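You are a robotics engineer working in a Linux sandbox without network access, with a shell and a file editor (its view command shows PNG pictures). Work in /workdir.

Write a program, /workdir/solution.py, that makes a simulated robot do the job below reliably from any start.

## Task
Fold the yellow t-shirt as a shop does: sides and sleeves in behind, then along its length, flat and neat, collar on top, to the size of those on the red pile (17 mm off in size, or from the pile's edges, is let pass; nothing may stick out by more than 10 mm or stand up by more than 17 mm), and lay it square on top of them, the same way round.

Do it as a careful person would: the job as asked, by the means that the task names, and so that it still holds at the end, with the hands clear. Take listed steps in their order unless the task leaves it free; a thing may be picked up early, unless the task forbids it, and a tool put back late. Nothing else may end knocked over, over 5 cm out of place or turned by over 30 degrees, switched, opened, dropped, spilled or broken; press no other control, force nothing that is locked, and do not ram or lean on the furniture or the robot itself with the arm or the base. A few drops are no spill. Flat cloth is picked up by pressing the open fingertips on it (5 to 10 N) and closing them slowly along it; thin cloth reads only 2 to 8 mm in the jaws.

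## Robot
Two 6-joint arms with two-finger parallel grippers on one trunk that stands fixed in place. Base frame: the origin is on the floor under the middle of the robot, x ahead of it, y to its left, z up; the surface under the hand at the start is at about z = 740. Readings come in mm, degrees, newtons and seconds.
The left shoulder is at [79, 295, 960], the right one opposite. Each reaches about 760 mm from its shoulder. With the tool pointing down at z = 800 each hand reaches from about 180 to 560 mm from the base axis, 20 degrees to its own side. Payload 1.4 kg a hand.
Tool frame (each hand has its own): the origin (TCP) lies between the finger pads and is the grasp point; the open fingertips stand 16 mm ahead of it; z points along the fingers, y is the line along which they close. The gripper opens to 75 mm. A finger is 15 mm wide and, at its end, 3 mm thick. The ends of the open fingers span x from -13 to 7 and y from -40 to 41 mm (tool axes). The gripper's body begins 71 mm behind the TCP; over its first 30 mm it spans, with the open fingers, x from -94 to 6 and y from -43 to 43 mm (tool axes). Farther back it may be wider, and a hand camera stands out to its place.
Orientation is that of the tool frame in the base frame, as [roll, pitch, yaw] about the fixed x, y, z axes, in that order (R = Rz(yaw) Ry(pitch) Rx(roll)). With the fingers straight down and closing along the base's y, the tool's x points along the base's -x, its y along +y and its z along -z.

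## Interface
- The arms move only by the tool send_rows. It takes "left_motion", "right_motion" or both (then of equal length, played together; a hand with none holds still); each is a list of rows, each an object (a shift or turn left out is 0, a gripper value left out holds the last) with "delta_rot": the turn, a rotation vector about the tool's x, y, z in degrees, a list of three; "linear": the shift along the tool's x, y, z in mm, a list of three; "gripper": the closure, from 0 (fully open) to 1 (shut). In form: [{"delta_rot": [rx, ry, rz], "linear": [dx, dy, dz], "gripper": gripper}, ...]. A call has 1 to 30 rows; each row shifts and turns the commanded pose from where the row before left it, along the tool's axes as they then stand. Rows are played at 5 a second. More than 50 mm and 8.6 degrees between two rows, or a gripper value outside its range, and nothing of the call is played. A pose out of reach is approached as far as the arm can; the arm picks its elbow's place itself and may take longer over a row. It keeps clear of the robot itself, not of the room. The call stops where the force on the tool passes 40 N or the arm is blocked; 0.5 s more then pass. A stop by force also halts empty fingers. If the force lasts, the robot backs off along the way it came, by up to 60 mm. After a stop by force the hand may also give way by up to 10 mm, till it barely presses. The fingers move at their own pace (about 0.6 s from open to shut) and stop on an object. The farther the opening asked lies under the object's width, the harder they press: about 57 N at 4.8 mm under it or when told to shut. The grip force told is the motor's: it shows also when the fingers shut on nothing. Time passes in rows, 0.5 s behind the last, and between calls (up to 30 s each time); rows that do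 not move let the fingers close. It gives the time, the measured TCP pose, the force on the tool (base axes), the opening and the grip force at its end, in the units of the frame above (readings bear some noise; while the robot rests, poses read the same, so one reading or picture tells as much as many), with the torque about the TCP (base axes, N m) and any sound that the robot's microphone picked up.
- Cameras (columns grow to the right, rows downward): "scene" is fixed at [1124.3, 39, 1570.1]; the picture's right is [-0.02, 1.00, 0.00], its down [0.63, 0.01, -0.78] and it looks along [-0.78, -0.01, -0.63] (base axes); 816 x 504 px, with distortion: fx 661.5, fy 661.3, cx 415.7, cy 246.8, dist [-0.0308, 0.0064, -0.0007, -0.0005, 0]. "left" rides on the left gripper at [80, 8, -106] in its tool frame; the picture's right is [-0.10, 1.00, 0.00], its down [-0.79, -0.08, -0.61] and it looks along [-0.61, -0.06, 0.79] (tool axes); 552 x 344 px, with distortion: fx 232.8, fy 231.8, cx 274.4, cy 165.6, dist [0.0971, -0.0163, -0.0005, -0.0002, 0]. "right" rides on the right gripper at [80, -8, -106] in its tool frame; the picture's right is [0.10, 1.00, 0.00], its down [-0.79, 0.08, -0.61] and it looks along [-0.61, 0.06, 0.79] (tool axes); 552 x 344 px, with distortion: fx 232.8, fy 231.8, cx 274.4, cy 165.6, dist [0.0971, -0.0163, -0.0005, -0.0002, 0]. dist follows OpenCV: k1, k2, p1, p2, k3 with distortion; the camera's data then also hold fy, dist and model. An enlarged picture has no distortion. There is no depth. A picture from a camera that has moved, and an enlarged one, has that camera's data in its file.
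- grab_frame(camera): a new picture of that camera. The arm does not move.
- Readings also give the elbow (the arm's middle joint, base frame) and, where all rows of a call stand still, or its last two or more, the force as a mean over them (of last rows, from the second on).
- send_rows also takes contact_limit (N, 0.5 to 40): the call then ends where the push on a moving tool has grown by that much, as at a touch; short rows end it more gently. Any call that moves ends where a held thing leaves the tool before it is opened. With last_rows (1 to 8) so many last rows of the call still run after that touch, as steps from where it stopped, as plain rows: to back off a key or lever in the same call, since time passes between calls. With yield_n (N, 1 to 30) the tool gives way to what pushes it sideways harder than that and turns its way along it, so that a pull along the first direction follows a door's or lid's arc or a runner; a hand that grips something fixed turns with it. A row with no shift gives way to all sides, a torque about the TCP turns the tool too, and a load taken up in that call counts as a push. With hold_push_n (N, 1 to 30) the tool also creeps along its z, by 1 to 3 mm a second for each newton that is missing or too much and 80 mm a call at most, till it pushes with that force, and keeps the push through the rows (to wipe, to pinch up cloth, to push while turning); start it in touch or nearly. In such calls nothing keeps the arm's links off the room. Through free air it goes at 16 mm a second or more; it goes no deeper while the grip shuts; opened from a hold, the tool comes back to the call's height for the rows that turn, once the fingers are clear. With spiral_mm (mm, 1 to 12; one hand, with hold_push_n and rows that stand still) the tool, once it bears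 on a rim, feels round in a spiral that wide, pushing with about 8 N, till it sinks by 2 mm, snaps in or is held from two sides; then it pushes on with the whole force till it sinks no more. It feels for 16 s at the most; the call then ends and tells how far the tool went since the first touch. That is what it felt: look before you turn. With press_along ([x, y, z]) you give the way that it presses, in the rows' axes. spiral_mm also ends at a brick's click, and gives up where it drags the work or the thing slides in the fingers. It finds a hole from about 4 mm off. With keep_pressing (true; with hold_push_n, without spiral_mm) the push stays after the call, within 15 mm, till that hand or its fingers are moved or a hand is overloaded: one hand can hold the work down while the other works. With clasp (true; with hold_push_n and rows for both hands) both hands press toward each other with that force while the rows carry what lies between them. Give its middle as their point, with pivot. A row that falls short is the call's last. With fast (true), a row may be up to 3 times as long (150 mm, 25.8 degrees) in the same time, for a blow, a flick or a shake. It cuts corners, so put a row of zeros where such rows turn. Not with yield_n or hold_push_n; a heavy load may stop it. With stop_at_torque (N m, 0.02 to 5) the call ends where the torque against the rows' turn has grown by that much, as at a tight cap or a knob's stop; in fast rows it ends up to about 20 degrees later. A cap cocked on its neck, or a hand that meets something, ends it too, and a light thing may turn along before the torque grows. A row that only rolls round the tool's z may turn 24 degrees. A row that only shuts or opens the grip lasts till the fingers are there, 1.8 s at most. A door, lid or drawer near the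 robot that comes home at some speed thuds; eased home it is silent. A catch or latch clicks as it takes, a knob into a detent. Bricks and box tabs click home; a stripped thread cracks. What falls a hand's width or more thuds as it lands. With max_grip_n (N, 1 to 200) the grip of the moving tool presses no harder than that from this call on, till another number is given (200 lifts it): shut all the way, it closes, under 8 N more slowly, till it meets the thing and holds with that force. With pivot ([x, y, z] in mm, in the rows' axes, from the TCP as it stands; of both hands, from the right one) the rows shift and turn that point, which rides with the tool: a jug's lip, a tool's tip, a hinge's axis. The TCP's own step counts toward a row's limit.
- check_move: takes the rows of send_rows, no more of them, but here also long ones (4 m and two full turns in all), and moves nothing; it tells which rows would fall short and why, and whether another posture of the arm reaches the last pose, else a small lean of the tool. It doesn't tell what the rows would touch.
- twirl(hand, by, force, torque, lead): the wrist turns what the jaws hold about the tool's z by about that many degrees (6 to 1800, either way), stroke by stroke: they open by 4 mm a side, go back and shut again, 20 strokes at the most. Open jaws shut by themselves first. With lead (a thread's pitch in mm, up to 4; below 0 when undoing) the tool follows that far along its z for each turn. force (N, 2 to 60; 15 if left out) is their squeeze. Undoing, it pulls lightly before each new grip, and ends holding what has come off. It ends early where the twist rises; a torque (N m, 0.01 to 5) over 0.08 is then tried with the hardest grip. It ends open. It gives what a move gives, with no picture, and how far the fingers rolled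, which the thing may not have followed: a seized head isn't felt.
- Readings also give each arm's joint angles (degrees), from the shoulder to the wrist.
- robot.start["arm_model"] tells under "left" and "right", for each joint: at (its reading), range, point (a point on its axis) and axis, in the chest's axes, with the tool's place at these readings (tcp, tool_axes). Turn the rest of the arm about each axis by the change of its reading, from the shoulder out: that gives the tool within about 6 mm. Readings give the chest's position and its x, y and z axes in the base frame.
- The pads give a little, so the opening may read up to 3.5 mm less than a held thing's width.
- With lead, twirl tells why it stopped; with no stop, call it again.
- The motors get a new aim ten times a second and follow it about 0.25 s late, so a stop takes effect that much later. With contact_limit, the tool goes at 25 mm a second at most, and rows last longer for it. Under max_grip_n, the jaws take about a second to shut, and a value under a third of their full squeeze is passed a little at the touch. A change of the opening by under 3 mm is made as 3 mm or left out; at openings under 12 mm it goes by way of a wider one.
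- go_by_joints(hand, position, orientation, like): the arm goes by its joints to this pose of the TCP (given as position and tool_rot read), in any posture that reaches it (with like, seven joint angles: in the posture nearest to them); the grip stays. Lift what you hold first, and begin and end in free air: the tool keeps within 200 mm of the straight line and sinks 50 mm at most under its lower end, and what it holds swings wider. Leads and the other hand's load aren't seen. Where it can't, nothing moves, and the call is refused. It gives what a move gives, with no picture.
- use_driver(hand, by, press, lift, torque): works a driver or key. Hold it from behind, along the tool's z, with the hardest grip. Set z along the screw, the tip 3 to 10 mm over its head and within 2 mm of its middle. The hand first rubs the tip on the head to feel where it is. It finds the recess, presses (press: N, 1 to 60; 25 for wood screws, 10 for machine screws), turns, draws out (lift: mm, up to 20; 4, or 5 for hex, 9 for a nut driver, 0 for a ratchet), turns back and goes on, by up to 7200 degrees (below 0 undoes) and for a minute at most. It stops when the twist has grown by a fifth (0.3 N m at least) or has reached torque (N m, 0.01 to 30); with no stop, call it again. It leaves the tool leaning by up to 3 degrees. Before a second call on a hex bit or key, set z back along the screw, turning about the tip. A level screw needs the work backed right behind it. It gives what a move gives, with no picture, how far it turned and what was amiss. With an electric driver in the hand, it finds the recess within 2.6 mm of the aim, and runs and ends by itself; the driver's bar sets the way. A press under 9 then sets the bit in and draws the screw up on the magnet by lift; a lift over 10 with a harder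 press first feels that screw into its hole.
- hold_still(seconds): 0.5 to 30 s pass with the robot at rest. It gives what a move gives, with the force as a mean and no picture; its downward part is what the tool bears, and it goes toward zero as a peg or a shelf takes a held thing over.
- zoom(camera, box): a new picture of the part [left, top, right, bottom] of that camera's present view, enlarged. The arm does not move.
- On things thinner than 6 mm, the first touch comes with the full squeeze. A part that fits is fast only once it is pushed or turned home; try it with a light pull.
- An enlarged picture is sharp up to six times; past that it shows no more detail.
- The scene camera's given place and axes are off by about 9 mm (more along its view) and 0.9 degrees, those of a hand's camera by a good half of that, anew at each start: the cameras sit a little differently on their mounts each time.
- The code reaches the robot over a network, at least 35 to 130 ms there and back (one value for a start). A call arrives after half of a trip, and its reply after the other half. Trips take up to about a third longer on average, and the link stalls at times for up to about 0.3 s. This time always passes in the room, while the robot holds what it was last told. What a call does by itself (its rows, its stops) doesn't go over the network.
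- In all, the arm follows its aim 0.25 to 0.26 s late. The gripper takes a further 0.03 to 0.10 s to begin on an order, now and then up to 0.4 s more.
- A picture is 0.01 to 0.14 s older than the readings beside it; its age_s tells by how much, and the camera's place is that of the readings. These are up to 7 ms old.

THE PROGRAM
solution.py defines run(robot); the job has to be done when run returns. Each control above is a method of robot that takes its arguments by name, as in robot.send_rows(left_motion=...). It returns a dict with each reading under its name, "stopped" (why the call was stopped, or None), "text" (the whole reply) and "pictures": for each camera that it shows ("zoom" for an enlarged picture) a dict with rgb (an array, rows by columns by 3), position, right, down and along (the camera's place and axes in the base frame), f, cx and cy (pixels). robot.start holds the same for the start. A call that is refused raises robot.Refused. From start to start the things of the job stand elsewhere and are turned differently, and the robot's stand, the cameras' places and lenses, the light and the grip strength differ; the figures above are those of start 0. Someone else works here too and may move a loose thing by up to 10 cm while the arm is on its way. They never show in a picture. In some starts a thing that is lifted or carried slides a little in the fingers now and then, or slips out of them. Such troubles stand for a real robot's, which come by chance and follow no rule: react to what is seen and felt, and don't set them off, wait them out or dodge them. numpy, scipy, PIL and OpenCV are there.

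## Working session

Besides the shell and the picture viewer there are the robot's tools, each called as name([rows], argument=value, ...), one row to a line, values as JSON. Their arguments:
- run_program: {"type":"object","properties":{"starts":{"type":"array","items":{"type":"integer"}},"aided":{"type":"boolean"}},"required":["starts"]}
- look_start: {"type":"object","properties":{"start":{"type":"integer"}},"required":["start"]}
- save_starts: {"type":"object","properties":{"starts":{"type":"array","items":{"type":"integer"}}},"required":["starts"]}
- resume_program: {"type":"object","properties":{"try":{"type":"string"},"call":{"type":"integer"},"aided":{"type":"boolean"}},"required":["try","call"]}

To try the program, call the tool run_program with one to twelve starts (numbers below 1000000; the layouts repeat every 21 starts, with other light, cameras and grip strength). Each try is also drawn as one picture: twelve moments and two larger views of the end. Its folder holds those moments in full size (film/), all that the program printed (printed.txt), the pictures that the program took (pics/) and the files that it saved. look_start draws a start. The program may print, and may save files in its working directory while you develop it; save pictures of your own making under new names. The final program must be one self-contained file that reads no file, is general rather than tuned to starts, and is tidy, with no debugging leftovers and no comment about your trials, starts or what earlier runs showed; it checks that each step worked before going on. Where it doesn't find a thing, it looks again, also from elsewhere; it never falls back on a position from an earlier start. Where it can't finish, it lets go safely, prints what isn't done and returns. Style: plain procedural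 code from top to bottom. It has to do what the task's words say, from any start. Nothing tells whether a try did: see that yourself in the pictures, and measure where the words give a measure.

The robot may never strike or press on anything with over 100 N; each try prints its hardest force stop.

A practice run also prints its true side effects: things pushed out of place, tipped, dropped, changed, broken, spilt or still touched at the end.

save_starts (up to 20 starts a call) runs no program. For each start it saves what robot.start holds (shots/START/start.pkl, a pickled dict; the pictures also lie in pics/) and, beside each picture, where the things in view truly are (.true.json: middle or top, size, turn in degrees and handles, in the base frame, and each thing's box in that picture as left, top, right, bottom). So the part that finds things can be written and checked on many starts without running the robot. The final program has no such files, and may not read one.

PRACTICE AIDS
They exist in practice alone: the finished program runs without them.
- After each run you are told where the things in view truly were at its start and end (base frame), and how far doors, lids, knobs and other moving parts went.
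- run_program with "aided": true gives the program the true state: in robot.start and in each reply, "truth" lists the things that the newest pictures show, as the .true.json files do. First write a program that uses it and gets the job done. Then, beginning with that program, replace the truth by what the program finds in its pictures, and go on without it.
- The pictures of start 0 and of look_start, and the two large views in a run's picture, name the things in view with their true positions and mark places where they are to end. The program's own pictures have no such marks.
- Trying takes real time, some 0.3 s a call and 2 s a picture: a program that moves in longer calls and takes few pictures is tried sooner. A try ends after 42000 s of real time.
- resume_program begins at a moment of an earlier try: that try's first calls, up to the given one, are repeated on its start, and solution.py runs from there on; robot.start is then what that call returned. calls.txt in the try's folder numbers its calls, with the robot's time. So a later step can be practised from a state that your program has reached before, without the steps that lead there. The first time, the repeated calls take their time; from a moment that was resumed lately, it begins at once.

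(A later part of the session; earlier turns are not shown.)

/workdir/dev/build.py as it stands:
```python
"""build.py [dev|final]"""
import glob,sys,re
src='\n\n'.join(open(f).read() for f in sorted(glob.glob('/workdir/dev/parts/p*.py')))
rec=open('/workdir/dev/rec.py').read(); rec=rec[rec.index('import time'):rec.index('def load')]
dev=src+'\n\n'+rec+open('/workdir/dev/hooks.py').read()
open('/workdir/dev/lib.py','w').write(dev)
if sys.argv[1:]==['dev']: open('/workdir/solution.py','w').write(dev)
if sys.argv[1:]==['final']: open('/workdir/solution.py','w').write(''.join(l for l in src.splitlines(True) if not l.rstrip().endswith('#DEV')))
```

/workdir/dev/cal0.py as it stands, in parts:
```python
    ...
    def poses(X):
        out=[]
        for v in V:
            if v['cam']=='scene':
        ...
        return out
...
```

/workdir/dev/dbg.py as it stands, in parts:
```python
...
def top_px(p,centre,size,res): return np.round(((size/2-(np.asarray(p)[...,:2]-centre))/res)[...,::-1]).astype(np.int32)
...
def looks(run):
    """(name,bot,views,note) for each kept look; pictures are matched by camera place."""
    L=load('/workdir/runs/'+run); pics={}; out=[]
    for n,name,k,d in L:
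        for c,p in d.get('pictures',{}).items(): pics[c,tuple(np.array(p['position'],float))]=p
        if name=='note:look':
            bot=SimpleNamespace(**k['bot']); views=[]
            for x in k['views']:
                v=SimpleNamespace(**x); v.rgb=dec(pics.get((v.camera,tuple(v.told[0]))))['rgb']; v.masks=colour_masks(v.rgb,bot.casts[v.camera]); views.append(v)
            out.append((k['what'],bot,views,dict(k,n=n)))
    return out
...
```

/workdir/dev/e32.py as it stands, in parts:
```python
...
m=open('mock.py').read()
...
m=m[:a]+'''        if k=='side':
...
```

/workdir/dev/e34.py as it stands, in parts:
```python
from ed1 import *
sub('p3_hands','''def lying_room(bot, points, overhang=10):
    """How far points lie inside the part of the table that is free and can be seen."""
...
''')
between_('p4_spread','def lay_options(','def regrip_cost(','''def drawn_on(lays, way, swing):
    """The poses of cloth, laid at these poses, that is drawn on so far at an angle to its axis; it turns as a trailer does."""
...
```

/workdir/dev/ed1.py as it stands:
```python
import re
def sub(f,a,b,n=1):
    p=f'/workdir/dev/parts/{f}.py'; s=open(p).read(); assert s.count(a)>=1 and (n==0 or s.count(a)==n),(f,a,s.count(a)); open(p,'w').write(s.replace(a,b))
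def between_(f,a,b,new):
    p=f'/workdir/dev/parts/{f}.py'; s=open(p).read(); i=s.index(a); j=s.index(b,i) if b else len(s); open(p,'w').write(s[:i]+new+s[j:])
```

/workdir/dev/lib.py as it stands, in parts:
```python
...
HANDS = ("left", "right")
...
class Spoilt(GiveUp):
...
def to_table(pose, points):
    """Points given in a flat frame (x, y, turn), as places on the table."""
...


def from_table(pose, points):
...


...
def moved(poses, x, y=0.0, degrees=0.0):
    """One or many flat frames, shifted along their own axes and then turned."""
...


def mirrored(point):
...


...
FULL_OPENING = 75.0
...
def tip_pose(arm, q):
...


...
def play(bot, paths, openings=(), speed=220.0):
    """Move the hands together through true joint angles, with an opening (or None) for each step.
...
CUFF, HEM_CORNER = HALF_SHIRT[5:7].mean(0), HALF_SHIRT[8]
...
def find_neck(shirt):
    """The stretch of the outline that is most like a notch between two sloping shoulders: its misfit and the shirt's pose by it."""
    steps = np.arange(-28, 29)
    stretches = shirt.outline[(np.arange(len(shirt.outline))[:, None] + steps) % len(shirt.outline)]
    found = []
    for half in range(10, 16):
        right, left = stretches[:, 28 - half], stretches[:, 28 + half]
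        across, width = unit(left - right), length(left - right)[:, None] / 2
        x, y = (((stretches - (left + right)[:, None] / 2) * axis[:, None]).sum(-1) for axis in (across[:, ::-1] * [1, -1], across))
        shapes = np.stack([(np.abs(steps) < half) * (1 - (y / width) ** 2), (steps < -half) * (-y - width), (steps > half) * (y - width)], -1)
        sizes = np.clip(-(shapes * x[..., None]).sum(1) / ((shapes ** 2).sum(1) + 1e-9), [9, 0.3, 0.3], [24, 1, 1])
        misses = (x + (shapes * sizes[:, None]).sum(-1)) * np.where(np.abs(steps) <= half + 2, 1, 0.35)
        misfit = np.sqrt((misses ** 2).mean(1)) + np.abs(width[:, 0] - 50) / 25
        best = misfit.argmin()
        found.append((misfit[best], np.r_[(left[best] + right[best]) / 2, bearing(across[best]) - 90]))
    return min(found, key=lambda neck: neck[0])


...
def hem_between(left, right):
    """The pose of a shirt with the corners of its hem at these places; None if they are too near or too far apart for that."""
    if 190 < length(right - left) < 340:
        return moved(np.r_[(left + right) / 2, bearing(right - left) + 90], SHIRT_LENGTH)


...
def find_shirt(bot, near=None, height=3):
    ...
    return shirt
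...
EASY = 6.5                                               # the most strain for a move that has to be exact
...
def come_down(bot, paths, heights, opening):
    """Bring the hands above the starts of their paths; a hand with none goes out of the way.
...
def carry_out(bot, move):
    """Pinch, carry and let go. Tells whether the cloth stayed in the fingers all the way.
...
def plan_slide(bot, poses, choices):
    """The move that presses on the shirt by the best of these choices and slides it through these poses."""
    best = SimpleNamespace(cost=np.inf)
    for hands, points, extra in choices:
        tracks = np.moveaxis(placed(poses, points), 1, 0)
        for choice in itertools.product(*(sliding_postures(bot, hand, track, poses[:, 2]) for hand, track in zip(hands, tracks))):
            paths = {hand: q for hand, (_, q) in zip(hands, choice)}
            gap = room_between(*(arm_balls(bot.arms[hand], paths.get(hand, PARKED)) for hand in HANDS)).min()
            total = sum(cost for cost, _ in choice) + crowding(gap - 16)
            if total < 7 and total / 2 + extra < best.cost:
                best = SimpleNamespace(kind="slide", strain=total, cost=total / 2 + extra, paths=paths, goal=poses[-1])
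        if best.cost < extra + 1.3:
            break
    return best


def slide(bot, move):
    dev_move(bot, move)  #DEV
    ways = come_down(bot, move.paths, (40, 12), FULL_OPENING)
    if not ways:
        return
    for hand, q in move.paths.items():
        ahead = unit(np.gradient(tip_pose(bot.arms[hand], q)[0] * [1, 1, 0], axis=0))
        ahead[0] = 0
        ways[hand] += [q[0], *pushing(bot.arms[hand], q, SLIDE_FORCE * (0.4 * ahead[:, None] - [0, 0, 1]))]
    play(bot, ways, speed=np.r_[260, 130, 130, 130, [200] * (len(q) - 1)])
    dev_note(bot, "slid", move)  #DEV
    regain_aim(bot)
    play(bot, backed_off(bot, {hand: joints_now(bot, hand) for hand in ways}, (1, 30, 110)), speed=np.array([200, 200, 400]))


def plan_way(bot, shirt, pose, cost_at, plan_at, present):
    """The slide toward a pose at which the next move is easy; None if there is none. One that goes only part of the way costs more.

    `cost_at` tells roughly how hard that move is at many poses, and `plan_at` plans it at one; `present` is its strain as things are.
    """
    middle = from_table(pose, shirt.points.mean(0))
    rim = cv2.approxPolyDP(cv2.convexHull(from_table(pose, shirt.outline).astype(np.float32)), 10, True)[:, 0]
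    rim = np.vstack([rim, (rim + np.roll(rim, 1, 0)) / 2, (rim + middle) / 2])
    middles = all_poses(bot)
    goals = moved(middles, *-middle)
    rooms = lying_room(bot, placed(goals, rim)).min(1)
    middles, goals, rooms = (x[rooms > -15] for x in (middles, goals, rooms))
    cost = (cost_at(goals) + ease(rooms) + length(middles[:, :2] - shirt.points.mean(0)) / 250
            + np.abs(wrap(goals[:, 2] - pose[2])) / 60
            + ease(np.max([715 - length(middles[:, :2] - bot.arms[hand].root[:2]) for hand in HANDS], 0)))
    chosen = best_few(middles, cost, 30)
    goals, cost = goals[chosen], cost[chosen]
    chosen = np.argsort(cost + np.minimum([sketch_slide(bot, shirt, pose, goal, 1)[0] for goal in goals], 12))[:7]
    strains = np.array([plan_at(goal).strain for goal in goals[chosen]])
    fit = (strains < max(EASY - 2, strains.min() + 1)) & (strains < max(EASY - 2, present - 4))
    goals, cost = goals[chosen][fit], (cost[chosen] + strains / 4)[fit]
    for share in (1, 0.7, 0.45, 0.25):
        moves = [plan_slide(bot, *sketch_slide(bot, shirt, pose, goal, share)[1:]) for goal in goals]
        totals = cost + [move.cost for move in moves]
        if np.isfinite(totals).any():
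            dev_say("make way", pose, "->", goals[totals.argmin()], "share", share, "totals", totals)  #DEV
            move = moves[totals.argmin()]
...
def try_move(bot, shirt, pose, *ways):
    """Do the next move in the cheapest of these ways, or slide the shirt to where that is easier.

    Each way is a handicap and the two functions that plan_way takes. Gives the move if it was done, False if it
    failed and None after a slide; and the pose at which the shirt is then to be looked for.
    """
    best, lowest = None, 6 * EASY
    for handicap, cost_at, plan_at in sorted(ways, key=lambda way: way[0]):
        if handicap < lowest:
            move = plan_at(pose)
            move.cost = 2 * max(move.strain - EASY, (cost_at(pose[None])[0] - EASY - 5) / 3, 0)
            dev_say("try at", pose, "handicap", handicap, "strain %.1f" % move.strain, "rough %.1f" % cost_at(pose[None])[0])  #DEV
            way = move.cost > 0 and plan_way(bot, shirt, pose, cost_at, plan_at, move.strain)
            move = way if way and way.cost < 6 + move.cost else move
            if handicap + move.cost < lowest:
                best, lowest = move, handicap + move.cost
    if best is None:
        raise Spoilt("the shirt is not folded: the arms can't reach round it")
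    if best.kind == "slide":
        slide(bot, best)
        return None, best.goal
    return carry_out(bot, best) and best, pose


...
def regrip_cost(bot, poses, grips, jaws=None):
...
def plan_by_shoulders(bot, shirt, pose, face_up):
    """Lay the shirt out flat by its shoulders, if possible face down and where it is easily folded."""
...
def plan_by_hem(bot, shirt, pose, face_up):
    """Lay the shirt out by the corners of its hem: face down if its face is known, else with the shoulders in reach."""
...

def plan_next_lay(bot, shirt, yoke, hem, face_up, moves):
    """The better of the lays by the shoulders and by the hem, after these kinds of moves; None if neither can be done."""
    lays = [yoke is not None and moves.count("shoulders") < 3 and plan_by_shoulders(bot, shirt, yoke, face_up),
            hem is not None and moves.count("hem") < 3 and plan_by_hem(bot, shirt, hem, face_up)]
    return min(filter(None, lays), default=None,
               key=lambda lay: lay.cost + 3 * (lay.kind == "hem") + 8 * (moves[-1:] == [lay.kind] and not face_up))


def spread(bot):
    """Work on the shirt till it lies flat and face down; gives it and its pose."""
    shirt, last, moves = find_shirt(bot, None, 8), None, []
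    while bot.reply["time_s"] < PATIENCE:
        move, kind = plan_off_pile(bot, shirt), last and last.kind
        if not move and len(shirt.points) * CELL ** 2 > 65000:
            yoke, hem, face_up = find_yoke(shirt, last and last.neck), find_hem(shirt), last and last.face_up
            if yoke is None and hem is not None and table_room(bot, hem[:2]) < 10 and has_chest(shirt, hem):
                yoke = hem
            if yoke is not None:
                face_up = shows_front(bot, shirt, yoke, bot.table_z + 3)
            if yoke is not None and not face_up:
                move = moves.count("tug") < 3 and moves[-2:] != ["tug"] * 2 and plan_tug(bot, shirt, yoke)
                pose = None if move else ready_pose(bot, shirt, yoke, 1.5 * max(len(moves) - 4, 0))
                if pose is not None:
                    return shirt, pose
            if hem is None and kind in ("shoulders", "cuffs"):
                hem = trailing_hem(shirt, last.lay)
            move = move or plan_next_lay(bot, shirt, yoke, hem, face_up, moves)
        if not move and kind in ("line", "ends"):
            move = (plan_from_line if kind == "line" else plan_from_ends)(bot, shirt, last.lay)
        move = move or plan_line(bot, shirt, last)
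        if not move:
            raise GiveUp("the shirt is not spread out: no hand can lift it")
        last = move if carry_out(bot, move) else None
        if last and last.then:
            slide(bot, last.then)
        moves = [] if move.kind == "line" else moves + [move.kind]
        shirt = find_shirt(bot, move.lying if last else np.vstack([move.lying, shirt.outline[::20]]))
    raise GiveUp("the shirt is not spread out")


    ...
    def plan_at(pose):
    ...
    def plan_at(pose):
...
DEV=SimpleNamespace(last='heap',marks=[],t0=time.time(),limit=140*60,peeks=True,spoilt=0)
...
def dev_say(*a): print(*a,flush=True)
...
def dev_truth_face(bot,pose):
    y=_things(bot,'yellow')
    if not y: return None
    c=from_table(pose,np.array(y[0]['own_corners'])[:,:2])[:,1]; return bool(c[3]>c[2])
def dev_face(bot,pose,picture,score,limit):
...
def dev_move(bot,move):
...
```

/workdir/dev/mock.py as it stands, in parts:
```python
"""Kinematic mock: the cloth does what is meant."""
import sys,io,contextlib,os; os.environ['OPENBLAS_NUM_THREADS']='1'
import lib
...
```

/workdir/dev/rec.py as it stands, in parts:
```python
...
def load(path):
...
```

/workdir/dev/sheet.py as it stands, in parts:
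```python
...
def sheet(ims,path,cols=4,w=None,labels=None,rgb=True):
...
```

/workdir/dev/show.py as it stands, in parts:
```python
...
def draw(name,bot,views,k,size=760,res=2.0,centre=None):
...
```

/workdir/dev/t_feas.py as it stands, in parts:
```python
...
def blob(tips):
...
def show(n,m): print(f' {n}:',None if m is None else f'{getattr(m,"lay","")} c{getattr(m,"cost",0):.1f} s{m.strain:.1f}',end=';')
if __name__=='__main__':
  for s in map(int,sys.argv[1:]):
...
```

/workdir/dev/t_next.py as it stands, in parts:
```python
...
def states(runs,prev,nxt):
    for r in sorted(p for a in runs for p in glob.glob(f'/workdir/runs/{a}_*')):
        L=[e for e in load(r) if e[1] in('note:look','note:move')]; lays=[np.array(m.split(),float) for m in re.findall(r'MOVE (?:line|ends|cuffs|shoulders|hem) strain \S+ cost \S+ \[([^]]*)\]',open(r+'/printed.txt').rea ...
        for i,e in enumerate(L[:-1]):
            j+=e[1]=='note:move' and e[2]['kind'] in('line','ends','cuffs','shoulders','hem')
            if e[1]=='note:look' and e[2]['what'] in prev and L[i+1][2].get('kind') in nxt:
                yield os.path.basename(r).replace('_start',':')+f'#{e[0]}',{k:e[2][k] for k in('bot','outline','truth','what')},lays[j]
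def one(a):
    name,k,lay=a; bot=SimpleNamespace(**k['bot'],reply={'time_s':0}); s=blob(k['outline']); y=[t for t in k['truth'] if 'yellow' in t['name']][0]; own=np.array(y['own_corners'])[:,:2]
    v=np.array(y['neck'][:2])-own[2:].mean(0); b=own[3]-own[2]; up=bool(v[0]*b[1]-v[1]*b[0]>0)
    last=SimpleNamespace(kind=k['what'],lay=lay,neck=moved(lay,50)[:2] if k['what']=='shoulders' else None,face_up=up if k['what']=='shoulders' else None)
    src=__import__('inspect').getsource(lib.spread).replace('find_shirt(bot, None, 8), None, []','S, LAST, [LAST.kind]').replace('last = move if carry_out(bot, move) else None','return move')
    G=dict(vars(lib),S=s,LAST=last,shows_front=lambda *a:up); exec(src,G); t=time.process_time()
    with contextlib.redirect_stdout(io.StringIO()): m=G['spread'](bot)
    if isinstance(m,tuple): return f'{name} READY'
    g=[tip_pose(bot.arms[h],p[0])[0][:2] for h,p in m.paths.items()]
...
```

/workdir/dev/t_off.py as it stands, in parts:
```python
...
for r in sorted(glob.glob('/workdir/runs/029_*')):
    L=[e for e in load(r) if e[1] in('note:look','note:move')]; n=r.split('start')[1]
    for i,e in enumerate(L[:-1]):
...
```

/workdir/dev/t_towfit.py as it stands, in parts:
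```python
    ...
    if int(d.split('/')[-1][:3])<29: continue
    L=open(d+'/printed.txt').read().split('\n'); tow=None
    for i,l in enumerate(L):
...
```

View /workdir/view/a.png

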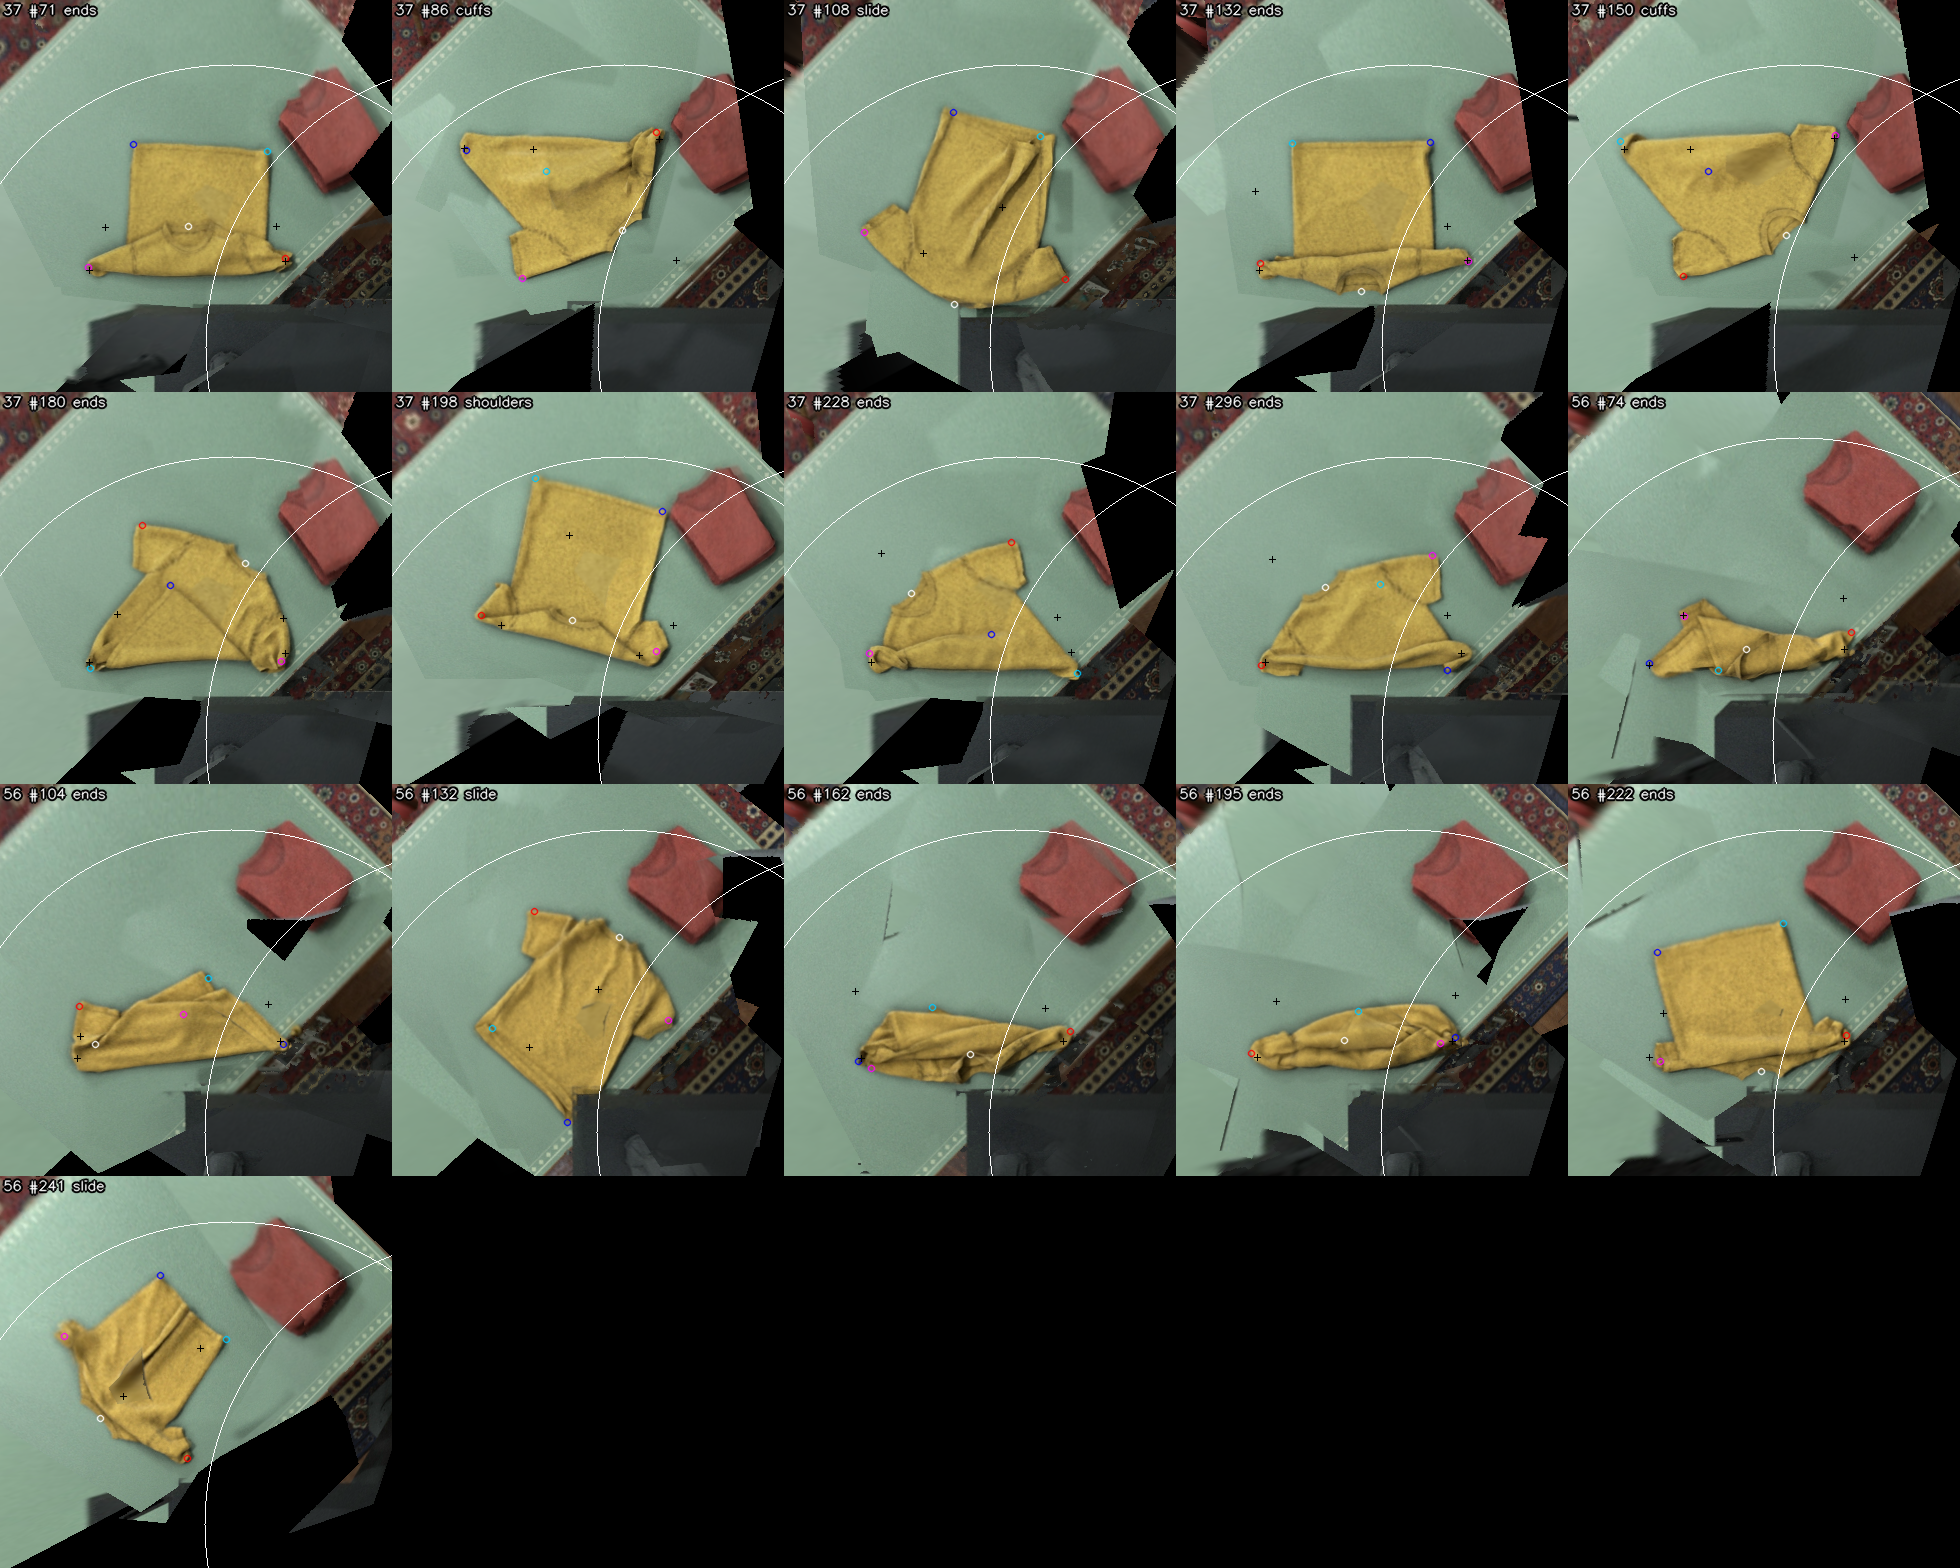

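```bash
cd /workdir/dev; cat > e37.py <<'EOF'
from ed1 import *
sub('p3_hands','def plan_way(bot, shirt, pose, cost_at, plan_at, present):','def plan_way(bot, shirt, pose, cost_at, strain_at, present):')
sub('p3_hands','''`cost_at` tells roughly how hard that move is at many poses, and `plan_at` plans it at one; `present` is its strain as things are.''',
 '''`cost_at` tells roughly how hard that move is at many poses, and `strain_at` exactly at one; `present` is its strain as things are.''')
sub('p3_hands','strains = np.array([plan_at(goal).strain for goal in goals[chosen]])','strains = np.array([strain_at(goal) for goal in goals[chosen]])')
sub('p3_hands','plan_way(bot, shirt, pose, cost_at, plan_at, move.strain)','plan_way(bot, shirt, pose, cost_at, lambda goal: plan_at(goal).strain, move.strain)')
sub('p3_hands','''    Each way is a handicap and the two functions that plan_way takes. Gives the move if it was done, False if it
    failed and None after a slide; and the pose at which the shirt is then to be looked for.''','''    Each way is a handicap, a function that prices the move roughly at many poses and one that plans it at a pose. Gives the move
    if it was done, False if it failed and None after a slide; and the pose at which the shirt is then to be looked for.''')
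between_('p4_spread','def plan_next_lay','def spread(','''def plan_reach(bot, shirt, pose, grips, face_up):
    """The slide that brings two grips, given in the shirt's frame, within reach of the hands; None if there is none."""
    def cost_at(poses):
        return regrip_cost(bot, poses, grips, 0)

    present = cost_at(pose[None])[0]
    move = present > EASY and plan_way(bot, shirt, pose, cost_at, lambda goal: cost_at(goal[None])[0], present)
    dev_say("reach? %.1f" % present, move and move.cost)  #DEV
    if move:
        move.lay, move.neck, move.face_up = move.goal, move.goal[:2], face_up
        move.lying = to_table(move.goal, from_table(pose, shirt.outline[::20]))
        return move


def plan_next_lay(bot, shirt, yoke, hem, face_up, moves):
    """The better of the lays by the shoulders and by the hem after these kinds of moves, or else a slide that makes way for one."""
    yoke, hem = (pose if moves.count(kind) < 3 else None for kind, pose in (("shoulders", yoke), ("hem", hem)))
    lays = [yoke is not None and plan_by_shoulders(bot, shirt, yoke, face_up), hem is not None and plan_by_hem(bot, shirt, hem, face_up)]
    dev_say("lays", [lay and round(lay.cost, 1) for lay in lays])  #DEV
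    if not any(lays) and moves[-2:] != ["slide"] * 2:
        lays = [plan_reach(bot, shirt, pose, mirrored(grip), face_up)
                for pose, grip in ((yoke, [-50, 120]), (hem, HEM_CORNER + [13, -13])) if pose is not None]
    return min(filter(None, lays), default=None,
               key=lambda lay: lay.cost + 3 * (lay.kind == "hem") + 8 * (moves[-1:] == [lay.kind] and not face_up))


''')
sub('p4_spread','if hem is None and kind in ("shoulders", "cuffs"):','if hem is None and kind in ("shoulders", "cuffs", "slide"):')
sub('p4_spread','''        last = move if carry_out(bot, move) else None
        if last and last.then:
            slide(bot, last.then)
''','''        last = move if (slide if move.kind == "slide" else carry_out)(bot, move) else None
        if last and last.then:
            slide(bot, last.then)
''')
sub('p3_hands','''def slide(bot, move):
    dev_move(bot, move)  #DEV
    ways = come_down(bot, move.paths, (40, 12), FULL_OPENING)
    if not ways:
        return
''','''def slide(bot, move):
    """Press the open fingertips on the cloth and draw it along. Tells whether the hands got there."""
    dev_move(bot, move)  #DEV
    ways = come_down(bot, move.paths, (40, 12), FULL_OPENING)
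    if not ways:
        return False
''')
sub('p3_hands','''    play(bot, ways, speed=np.r_[260, 130, 130, 130, [200] * (len(q) - 1)])
''','''    done = play(bot, ways, speed=np.r_[260, 130, 130, 130, [200] * (len(q) - 1)])
''')
sub('p3_hands','''for hand in ways}, (1, 30, 110)), speed=np.array([200, 200, 400]))
''','''for hand in ways}, (1, 30, 110)), speed=np.array([200, 200, 400]))
    return done
''')
sub('p3_hands','paths=paths, goal=poses[-1])','paths=paths, goal=poses[-1], then=None)')
EOF
python3 e37.py; python3 build.py
cat > t_hardn.py <<'EOF'
"""t_hardn.py run start:n,n ... : what spread() does now at recorded looks; draws the planned move."""
import os; os.environ['OPENBLAS_NUM_THREADS']='1'
from dbg import *
import lib,io,contextlib,re,inspect
from t_feas import blob
from show import draw
from multiprocessing import Pool
def one(a):
    run,s,n=a; r=f'/workdir/runs/{run}_start{s}'
    L=[e for e in load(r) if e[1] in('note:look','note:move')]; lays=[np.array(m.split(),float) for m in re.findall(r'MOVE (?:line|ends|cuffs|shoulders|hem) strain \S+ cost \S+ \[([^]]*)\]',open(r+'/printed.txt').read())]; j=-1; kind=None
    for e in L:
        if e[1]=='note:move' and e[2]['kind'] in('line','ends','cuffs','shoulders','hem'): j+=1; kind=e[2]['kind']
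        if e[1]=='note:look' and e[0]==n: k=e[2]; break
    lay=lays[j]; bot=SimpleNamespace(**k['bot'],reply={'time_s':0}); S=blob(k['outline']); y=[t for t in k['truth'] if 'yellow' in t['name']][0]; own=np.array(y['own_corners'])[:,:2]
    v=np.array(y['neck'][:2])-own[2:].mean(0); b=own[3]-own[2]; up=bool(v[0]*b[1]-v[1]*b[0]>0)
    last=SimpleNamespace(kind=kind,lay=lay,neck={'shoulders':moved(lay,50)[:2],'hem':moved(lay,-415)[:2]}.get(kind),face_up=up if kind=='shoulders' else None)
    src=inspect.getsource(lib.spread).replace('find_shirt(bot, None, 8), None, []','S, LAST, [LAST.kind]'); src=re.sub(r'last = move if .*','return move',src)
    G=dict(vars(lib),S=S,LAST=last,shows_front=lambda *a:up); exec(src,G); t=time.process_time(); buf=io.StringIO()
    with contextlib.redirect_stdout(buf): m=G['spread'](bot)
    l=[l for l in looks(f'{run}_start{s}') if l[3]['n']==n][0]; c=np.array([400.,np.clip(k['outline'][:,1].mean(),-380,380)]); l[3]['marks']=[]; im=draw(*l,900,2.3,c); px=lambda p: top_px(np.asarray(p),c,900,2.3)
    for h in HANDS: cv2.circle(im,tuple(px(bot.arms[h].root).tolist()),int(662/2.3),(255,255,255),1)
    if isinstance(m,tuple): return f'{s}#{n} READY',buf.getvalue(),im
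    for mm in (m,m.then):
        for h,p in (mm.paths.items() if mm else ()):
            T=tip_pose(bot.arms[h],p)[0]; col=(0,0,255) if h=='left' else (255,0,0); cv2.polylines(im,[px(T[:,:2]).astype(np.int32)],False,col,2); cv2.circle(im,tuple(px(T[0,:2]).tolist()),6,col,-1)
    for p in m.lying: cv2.circle(im,tuple(px(p).tolist()),2,(0,0,0),-1)
    return f"{s}#{n} {kind} {'U' if up else 'D'} -> {m.kind} c{getattr(m,'cost',0):.0f} s{m.strain:.0f} {time.process_time()-t:.0f}s",buf.getvalue(),im
if __name__=='__main__':
    jobs=[(sys.argv[1],a.split(':')[0],int(n)) for a in sys.argv[2:] for n in a.split(':')[1].split(',')]
    with Pool(2) as p: R=p.map(one,jobs,1)
    for a,b,_ in R: print(a); print('    '+' | '.join(re.sub(r'\s+',' ',x)[:70] for x in b.splitlines()))
    sheet([r[2] for r in R],'/workdir/view/a.png',5,labels=[r[0] for r in R])
EOF
./py t_hardn.py 031 37:71,86,108,132,150,180,198,228,296 56:104,132,222,241
```

```text
37#71 ends U -> slide c3 s1 35s
    neck? 3.59 [ 218.9 548.5 -181.1] | one side? 0.55 [484. 261.6 328.1] | hem? 0.86 [ 87.6 393.2 176.6] | lays [False, None] | make way [ 87.6 393.2 176.6] -> [ 53.2 434.5 167.8] share 1 totals [4. | reach? 11.6 2.9406579277742213
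37#86 cuffs D -> hem c20 s3 40s
    neck? 2.19 [ 319.7 293.4 -130.3] | one side? 0.74 [317. 291.2 226.6] | hem? 0.52 [104. 413.6 175.9] | hem, one side? 0.77 [109.2 527.7 178.3] | flat? [389.4 128.8 271.1] gaps body 25 yoke -99 | flat? [316.2 284. 225.5] gaps body 189 yoke 13 | shoulders at -65.08 158.60000000000002 [[ -73.1 151.7] |  [ -68.5 -154.7]] | lays [None, np.float64(20.1)]
37#108 hem D -> slide c14 s0 36s
    neck? 3.55 [521.7 491.5 69.4] | one side? 0.65 [155.3 441.4 165.9] | hem? 0.59 [325.3 103.7 251. ] | hem, one side? 0.84 [151.7 421.9 165.7] | lays [False, None] | make way [151.7 421.9 165.7] -> [199.1 542.1 145.3] share 1 totals [27 | reach? 7.2 13.724389338929859
37#132 ends U -> slide c5 s3 35s
    neck? 1.85 [ 179.8 404.9 -178.8] | one side? 0.56 [194.5 301.3 200. ] | hem? 0.87 [ 96.8 400.7 181. ] | lays [False, None] | make way [ 96.8 400.7 181. ] -> [ 69.8 456.9 167.8] share 1 totals [ 9 | reach? 23.7 5.381991110061452
37#150 cuffs U -> slide c6 s0 68s
    neck? 2.47 [ 305.7 327. -136.3] | one side? 0.70 [303.7 325.6 223.5] | hem? 0.51 [441.2 183.9 279.8] | hem, one side? 0.70 [105.7 532. 182.4] | shoulders at -46.6 119.0 [[ -51.7 117.5] |  [ -50.4 -117. ]] | lays [None, None] | make way [303.7 325.6 223.5] -> [235.9 314.1 205.3] share 1 totals [13 | reach? 23.3 10.808090147649608 | make way [662.1 573.5 13.7] -> [599.1 558.6 17.8] share 1 totals [ 7.4 | reach? 8.9 5.820554917696674
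37#180 ends D -> shoulders c27 s3 6s
    neck? 1.34 [464.5 264.7 -43.2] | hem? 0.47 [656.4 502.4 5.4] | hem, one side? 0.67 [656.9 499.7 5.6] | flat? [665.1 325.5 0.5] gaps body 34 yoke -99 | flat? [465.8 255. -41.1] gaps body 195 yoke 9 | shoulders at -65.08 158.60000000000002 [[ -67.1 154.8] |  [ -54. -160.4]] | lays [np.float64(26.6), False]
37#198 shoulders D -> slide c7 s0 35s
    neck? 3.96 [ 493.5 216. -105.7] | one side? 0.55 [566.7 251.3 317.3] | hem? 0.91 [201.6 456.1 165.2] | lays [False, None] | make way [201.6 456.1 165.2] -> [154.6 466.5 160.3] share 1 totals [11 | reach? 22.8 7.296208391567113
37#228 ends U -> slide c11 s4 37s
    neck? 0.70 [396.6 545. 47.2] | hem? 0.53 [643.2 425.8 -1.2] | hem, one side? 0.77 [643.3 438.5 -1.1] | shoulders at -46.6 119.0 [[ -49.4 117.1] |  [ -45.4 -120.6]] | lays [None, False] | make way [396.6 545. 47.2] -> [242. 366.8 175.3] share 0.25 totals [8. | reach? 59.6 11.425741036187043
37#296 ends D -> slide c6 s2 34s
    neck? 0.57 [410.3 495.7 34.5] | hem? 0.43 [648.3 347.2 0.8] | hem, one side? 0.65 [648.7 376.6 0.5] | flat? [648.6 392.7 0.8] gaps body 13 yoke -99 | flat? [648.5 383.3 0.7] gaps body 199 yoke 199 | shoulders at -65.08 158.60000000000002 [[ -63.5 160.7] |  [ -58.5 -163.1]] | lays [None, False] | make way [410.3 495.7 34.5] -> [538.5 292.1 340.3] share 1 totals [ 8. | reach? 41.5 6.096273358304229
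56#104 ends U -> hem c20 s1 6s
    
56#132 hem D -> slide c19 s0 31s
    neck? 2.65 [538.8 419.9 -7.9] | one side? 0.55 [129.2 428. 167.3] | hem? 0.78 [497.2 238.3 317. ] | lays [False, None] | make way [497.2 238.3 317. ] -> [661.8 466. 4.7] share 0.45 totals [ i | reach? 62.3 18.97918662068731
56#222 ends D -> shoulders c27 s4 43s
    neck? 1.25 [ 179.4 386.7 -173.5] | hem? 0.88 [ 81.4 387. 193.6] | flat? [ 81.4 387. -166.5] gaps body 15 yoke -99 | flat? [ 82.5 384.3 -166.1] gaps body 103 yoke 107 | shoulders at -53.32 133.4 [[ -40.3 140.7] |  [ -48.8 -141.3]] | lays [np.float64(26.8), None]
56#241 shoulders D -> slide c6 s0 32s
    neck? 2.96 [ 414.3 649.6 -235.6] | one side? 0.53 [270.2 474.2 208. ] | hem? 0.61 [593.5 744.1 56. ] | hem, one side? 0.70 [585.6 749.1 56.4] | lays [False, None] | make way [236.6 686.8 135.8] -> [203.8 583.1 139.7] share 1 totals [ 7 | reach? 13.3 5.874462464098581
```

View /workdir/view/a.png

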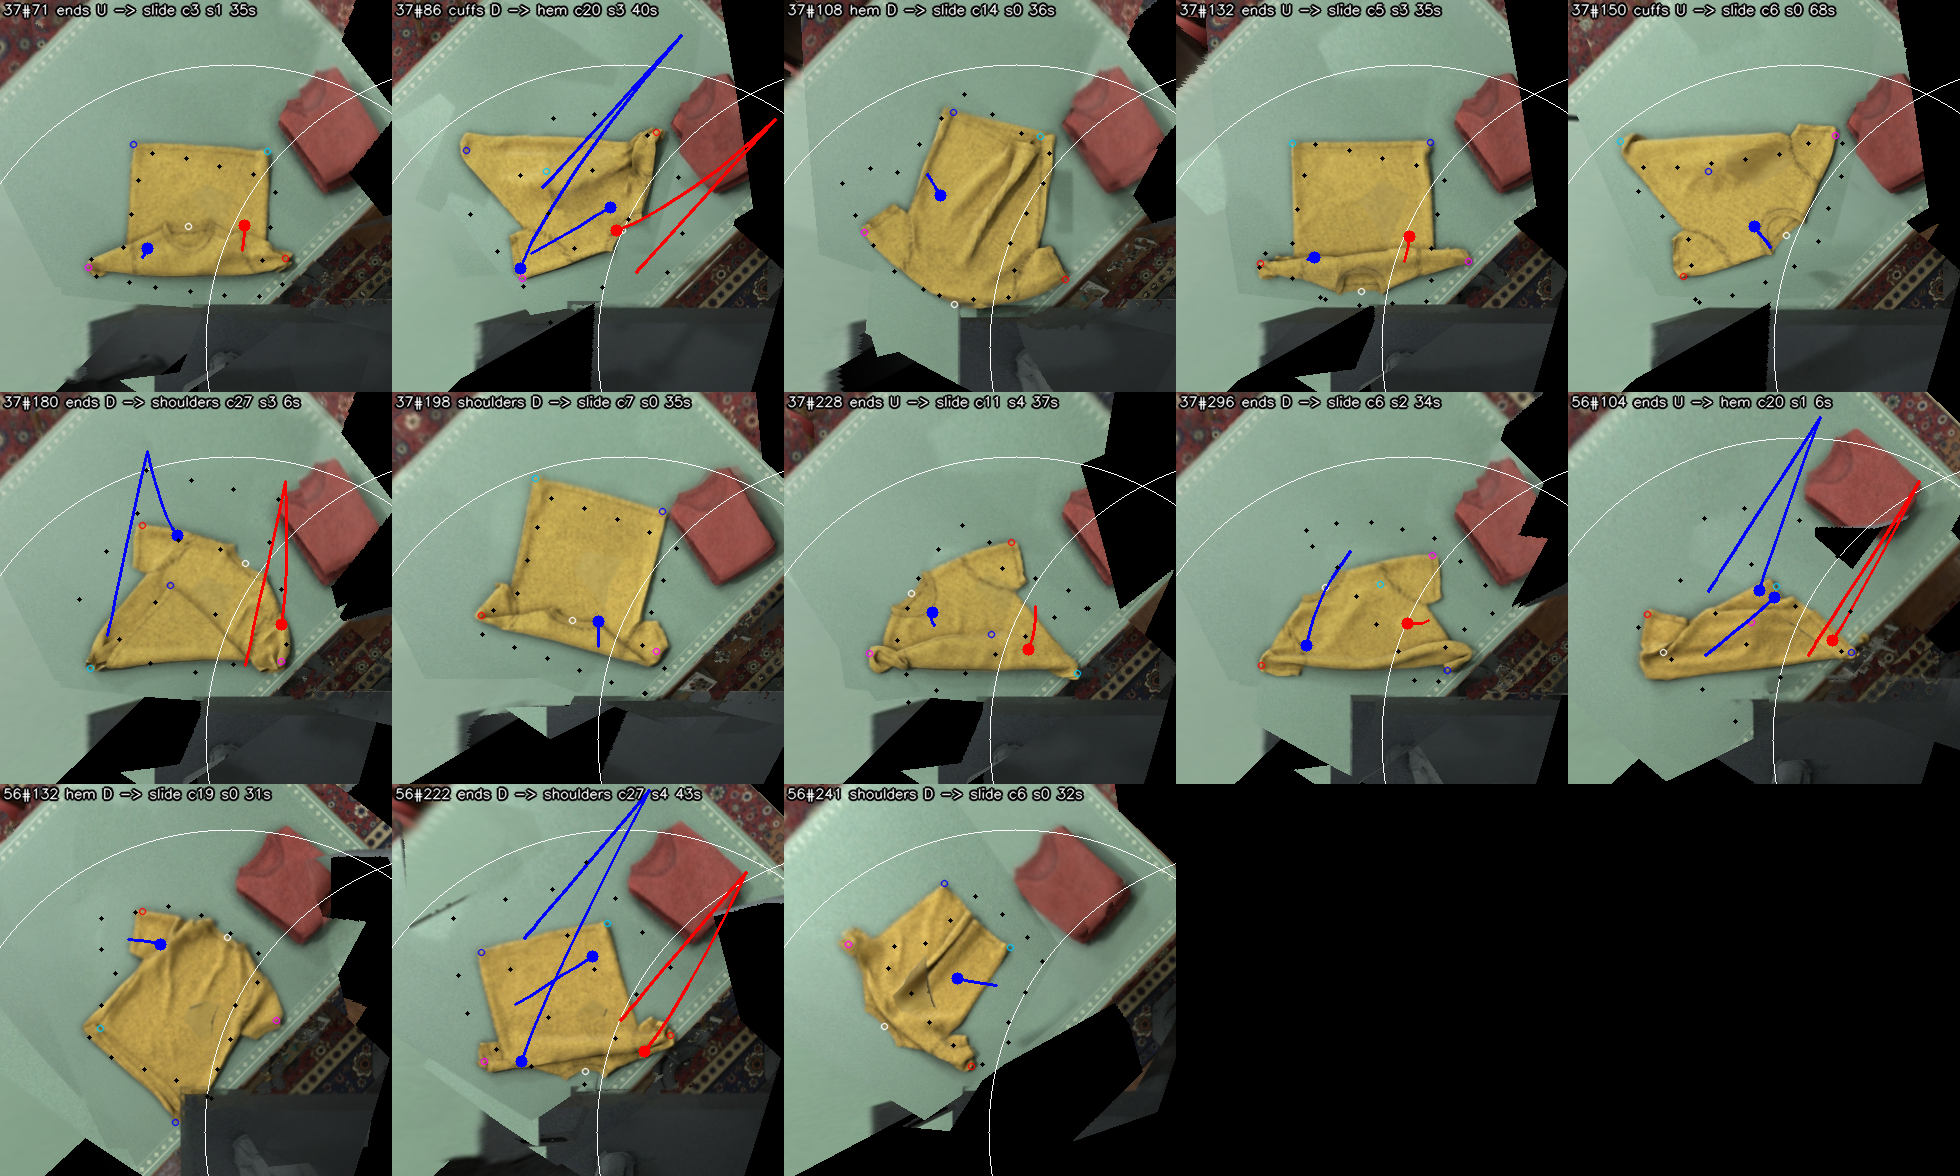

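```bash
cd /workdir/dev; cat > t_shd.py <<'EOF'
import re,glob
for r in sorted(glob.glob('/workdir/runs/029_*')+glob.glob('/workdir/runs/03[01]_*')):
    L=open(r+'/printed.txt').read().splitlines(); at=None
    for i,l in enumerate(L):
        if l.startswith('shoulders at'): at=float(l.split()[3])
        if l.startswith('MOVE shoulders'):
            nxt=[]; face=''; fl=''
            for m in L[i+1:]:
                if m.startswith('FACE') and not face: face=m.split()[2]
                if m.startswith('flat?'): fl=m[m.index('gaps'):]
                if m.startswith('  missed') or m.startswith('   missed') or m.startswith('   lost'): nxt.append('!')
                if m.startswith('try at'): nxt.append('READY'); break
                if m.startswith('MOVE'):
                    nxt.append(m.split()[1]+f'[{fl}]'); fl=''
                    if m.split()[1] not in('tug','slide'): break
            print(r.split('/')[-1],f'y={at:.0f}',face,*nxt,fl)
EOF
python3 t_shd.py | sort -t= -k2 -n
```

```text
029_start26 y=72  line[] 
029_start26 y=72  line[] 
029_start51 y=72 down hem[gaps body 69 yoke 14] 
030_start24 y=72 down line[] 
031_start57 y=72  hem[] 
030_start54 y=76  line[] 
030_start54 y=76 down tug[gaps body 7 yoke -99] tug[gaps body 8 yoke -99] hem[gaps body 14 yoke 17] 
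031_start53 y=79 down hem[gaps body 53 yoke 13] 
031_start61 y=79 down shoulders[gaps body 60 yoke 34] 
029_start34 y=83  line[] 
031_start46 y=83  hem[] 
031_start61 y=83 down shoulders[gaps body 25 yoke 19] 
030_start23 y=87 down hem[gaps body 42 yoke 14] 
030_start31 y=87  hem[] 
031_start61 y=87 down line[gaps body 17 yoke 14] 
029_start22 y=90 up shoulders[] 
030_start31 y=90 down hem[gaps body 49 yoke 5] 
030_start31 y=90 down shoulders[gaps body 51 yoke 12] 
029_start34 y=94 down shoulders[] 
029_start34 y=94 down shoulders[gaps body 42 yoke 13] 
029_start34 y=94 down shoulders[gaps body 53 yoke 18] 
029_start26 y=97  ! hem[] 
029_start22 y=101 down shoulders[gaps body 11 yoke 9] 
029_start26 y=101 up shoulders[] 
029_start34 y=101 down line[gaps body 32 yoke 7] 
029_start39 y=105 up shoulders[] 
030_start25 y=105 down shoulders[gaps body 28 yoke 12] 
031_start46 y=105 down tug[gaps body 11 yoke -99] tug[gaps body 11 yoke -99] shoulders[gaps body 22 yoke 22] 
029_start39 y=108 down shoulders[gaps body 26 yoke 13] 
029_start26 y=112 down line[gaps body 51 yoke 6] 
030_start27 y=112 down hem[gaps body 115 yoke 44] 
029_start51 y=115 up shoulders[] 
031_start46 y=115 down shoulders[gaps body 26 yoke 26] 
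029_start21 y=119 down READY gaps body 1 yoke 1
029_start22 y=119 down line[gaps body 51 yoke 14] 
029_start22 y=119 down line[gaps body 61 yoke 6] 
029_start22 y=119 up shoulders[] 
029_start26 y=119 down shoulders[gaps body 91 yoke 14] 
029_start29 y=119 down READY gaps body 13 yoke 5
029_start29 y=119 down hem[gaps body 28 yoke 4] 
029_start29 y=119 up shoulders[] 
029_start29 y=119 up shoulders[] 
029_start32 y=119 down shoulders[gaps body 19 yoke 6] 
029_start32 y=119 up shoulders[] 
029_start36 y=119  line[] 
029_start36 y=119 down line[gaps body 36 yoke 21] 
029_start36 y=119 up shoulders[] 
029_start36 y=119 up shoulders[] 
029_start38 y=119 down line[gaps body 45 yoke 43] 
029_start39 y=119  line[] 
029_start40 y=119 down shoulders[gaps body 15 yoke 5] 
029_start40 y=119 up shoulders[] 
029_start41 y=119  hem[] 
029_start41 y=119  line[] 
029_start41 y=119 up shoulders[] 
029_start41 y=119 up shoulders[] 
030_start25 y=119  hem[] 
030_start28 y=119  hem[] 
030_start28 y=119 down hem[gaps body 50 yoke 6] 
030_start31 y=119  hem[] 
030_start31 y=119  hem[] 
030_start35 y=119  
030_start42 y=119  hem[] 
030_start47 y=119  hem[] 
030_start54 y=119  hem[] 
030_start54 y=119  hem[] 
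030_start55 y=119  hem[] 
030_start55 y=119  hem[] 
030_start55 y=119 down READY gaps body 10 yoke 11
030_start55 y=119 down hem[gaps body 18 yoke 13] 
030_start55 y=119 down hem[gaps body 30 yoke 9] 
031_start53 y=119 down READY gaps body 15 yoke 7
031_start59 y=119 down slide[] hem[gaps body 30 yoke 37] 
031_start59 y=119 down slide[] tug[gaps body 13 yoke -99] READY gaps body 12 yoke 4
031_start61 y=119  hem[] 
031_start76 y=119  hem[] 
029_start39 y=126 down tug[gaps body 11 yoke -99] shoulders[gaps body 18 yoke 11] 
029_start21 y=130  line[] 
029_start26 y=130 down shoulders[gaps body 77 yoke 6] 
031_start56 y=130  slide[] line[] 
029_start38 y=133  
030_start42 y=133 down hem[gaps body 8 yoke 11] 
029_start26 y=137 down tug[gaps body 7 yoke -99] READY gaps body 8 yoke 9
029_start39 y=137 down READY gaps body 9 yoke 7
031_start49 y=137 down tug[gaps body 3 yoke -99] READY gaps body 12 yoke 12
029_start38 y=141  line[] 
029_start34 y=144 down shoulders[gaps body 23 yoke 23] 
029_start34 y=144 down shoulders[gaps body 30 yoke 30] 
029_start38 y=144  hem[] 
030_start24 y=148 down tug[gaps body 6 yoke -99] hem[] 
030_start25 y=151 down READY gaps body 5 yoke 2
030_start31 y=151 down READY gaps body 8 yoke 3
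030_start54 y=151 down hem[gaps body 19 yoke 19] 
029_start22 y=159 down READY gaps body 11 yoke 3
029_start26 y=159 down tug[gaps body 7 yoke -99] READY gaps body 9 yoke 8
029_start29 y=159  
029_start32 y=159 down READY gaps body 7 yoke 6
029_start32 y=159 down READY gaps body 7 yoke 7
029_start34 y=159 down shoulders[gaps body 72 yoke 24] 
029_start34 y=159 down tug[gaps body 3 yoke -99] READY gaps body 7 yoke 7
029_start34 y=159 down tug[gaps body 8 yoke -99] READY gaps body 11 yoke 7
029_start38 y=159  hem[] 
029_start40 y=159 down tug[gaps body 3 yoke -99] READY gaps body 5 yoke 4
029_start41 y=159  line[] 
029_start41 y=159  line[] 
029_start41 y=159 down shoulders[gaps body 19 yoke 19] 
029_start51 y=159 down READY gaps body 10 yoke 10
029_start51 y=159 down tug[gaps body 5 yoke -99] tug[gaps body 4 yoke -99] READY gaps body 10 yoke 10
030_start23 y=159 down tug[gaps body 6 yoke -99] READY gaps body 7 yoke 7
030_start25 y=159 down tug[gaps body 2 yoke -99] READY gaps body 8 yoke 8
030_start27 y=159 down READY gaps body 1 yoke 1
030_start27 y=159 down shoulders[gaps body 30 yoke 30] 
030_start27 y=159 down tug[gaps body 4 yoke -99] shoulders[gaps body 13 yoke 7] 
030_start28 y=159  hem[] 
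030_start28 y=159 down READY gaps body 11 yoke 11
031_start37 y=159  line[] 
031_start44 y=159 down READY gaps body 7 yoke 7
031_start46 y=159  
031_start48 y=159 down READY gaps body 10 yoke 10
031_start48 y=159 down tug[gaps body 11 yoke -99] READY gaps body 11 yoke 10
031_start50 y=159 down READY gaps body 3 yoke 3
031_start53 y=159 down tug[gaps body 5 yoke -99] 
031_start61 y=159 down READY gaps body 9 yoke 6
```

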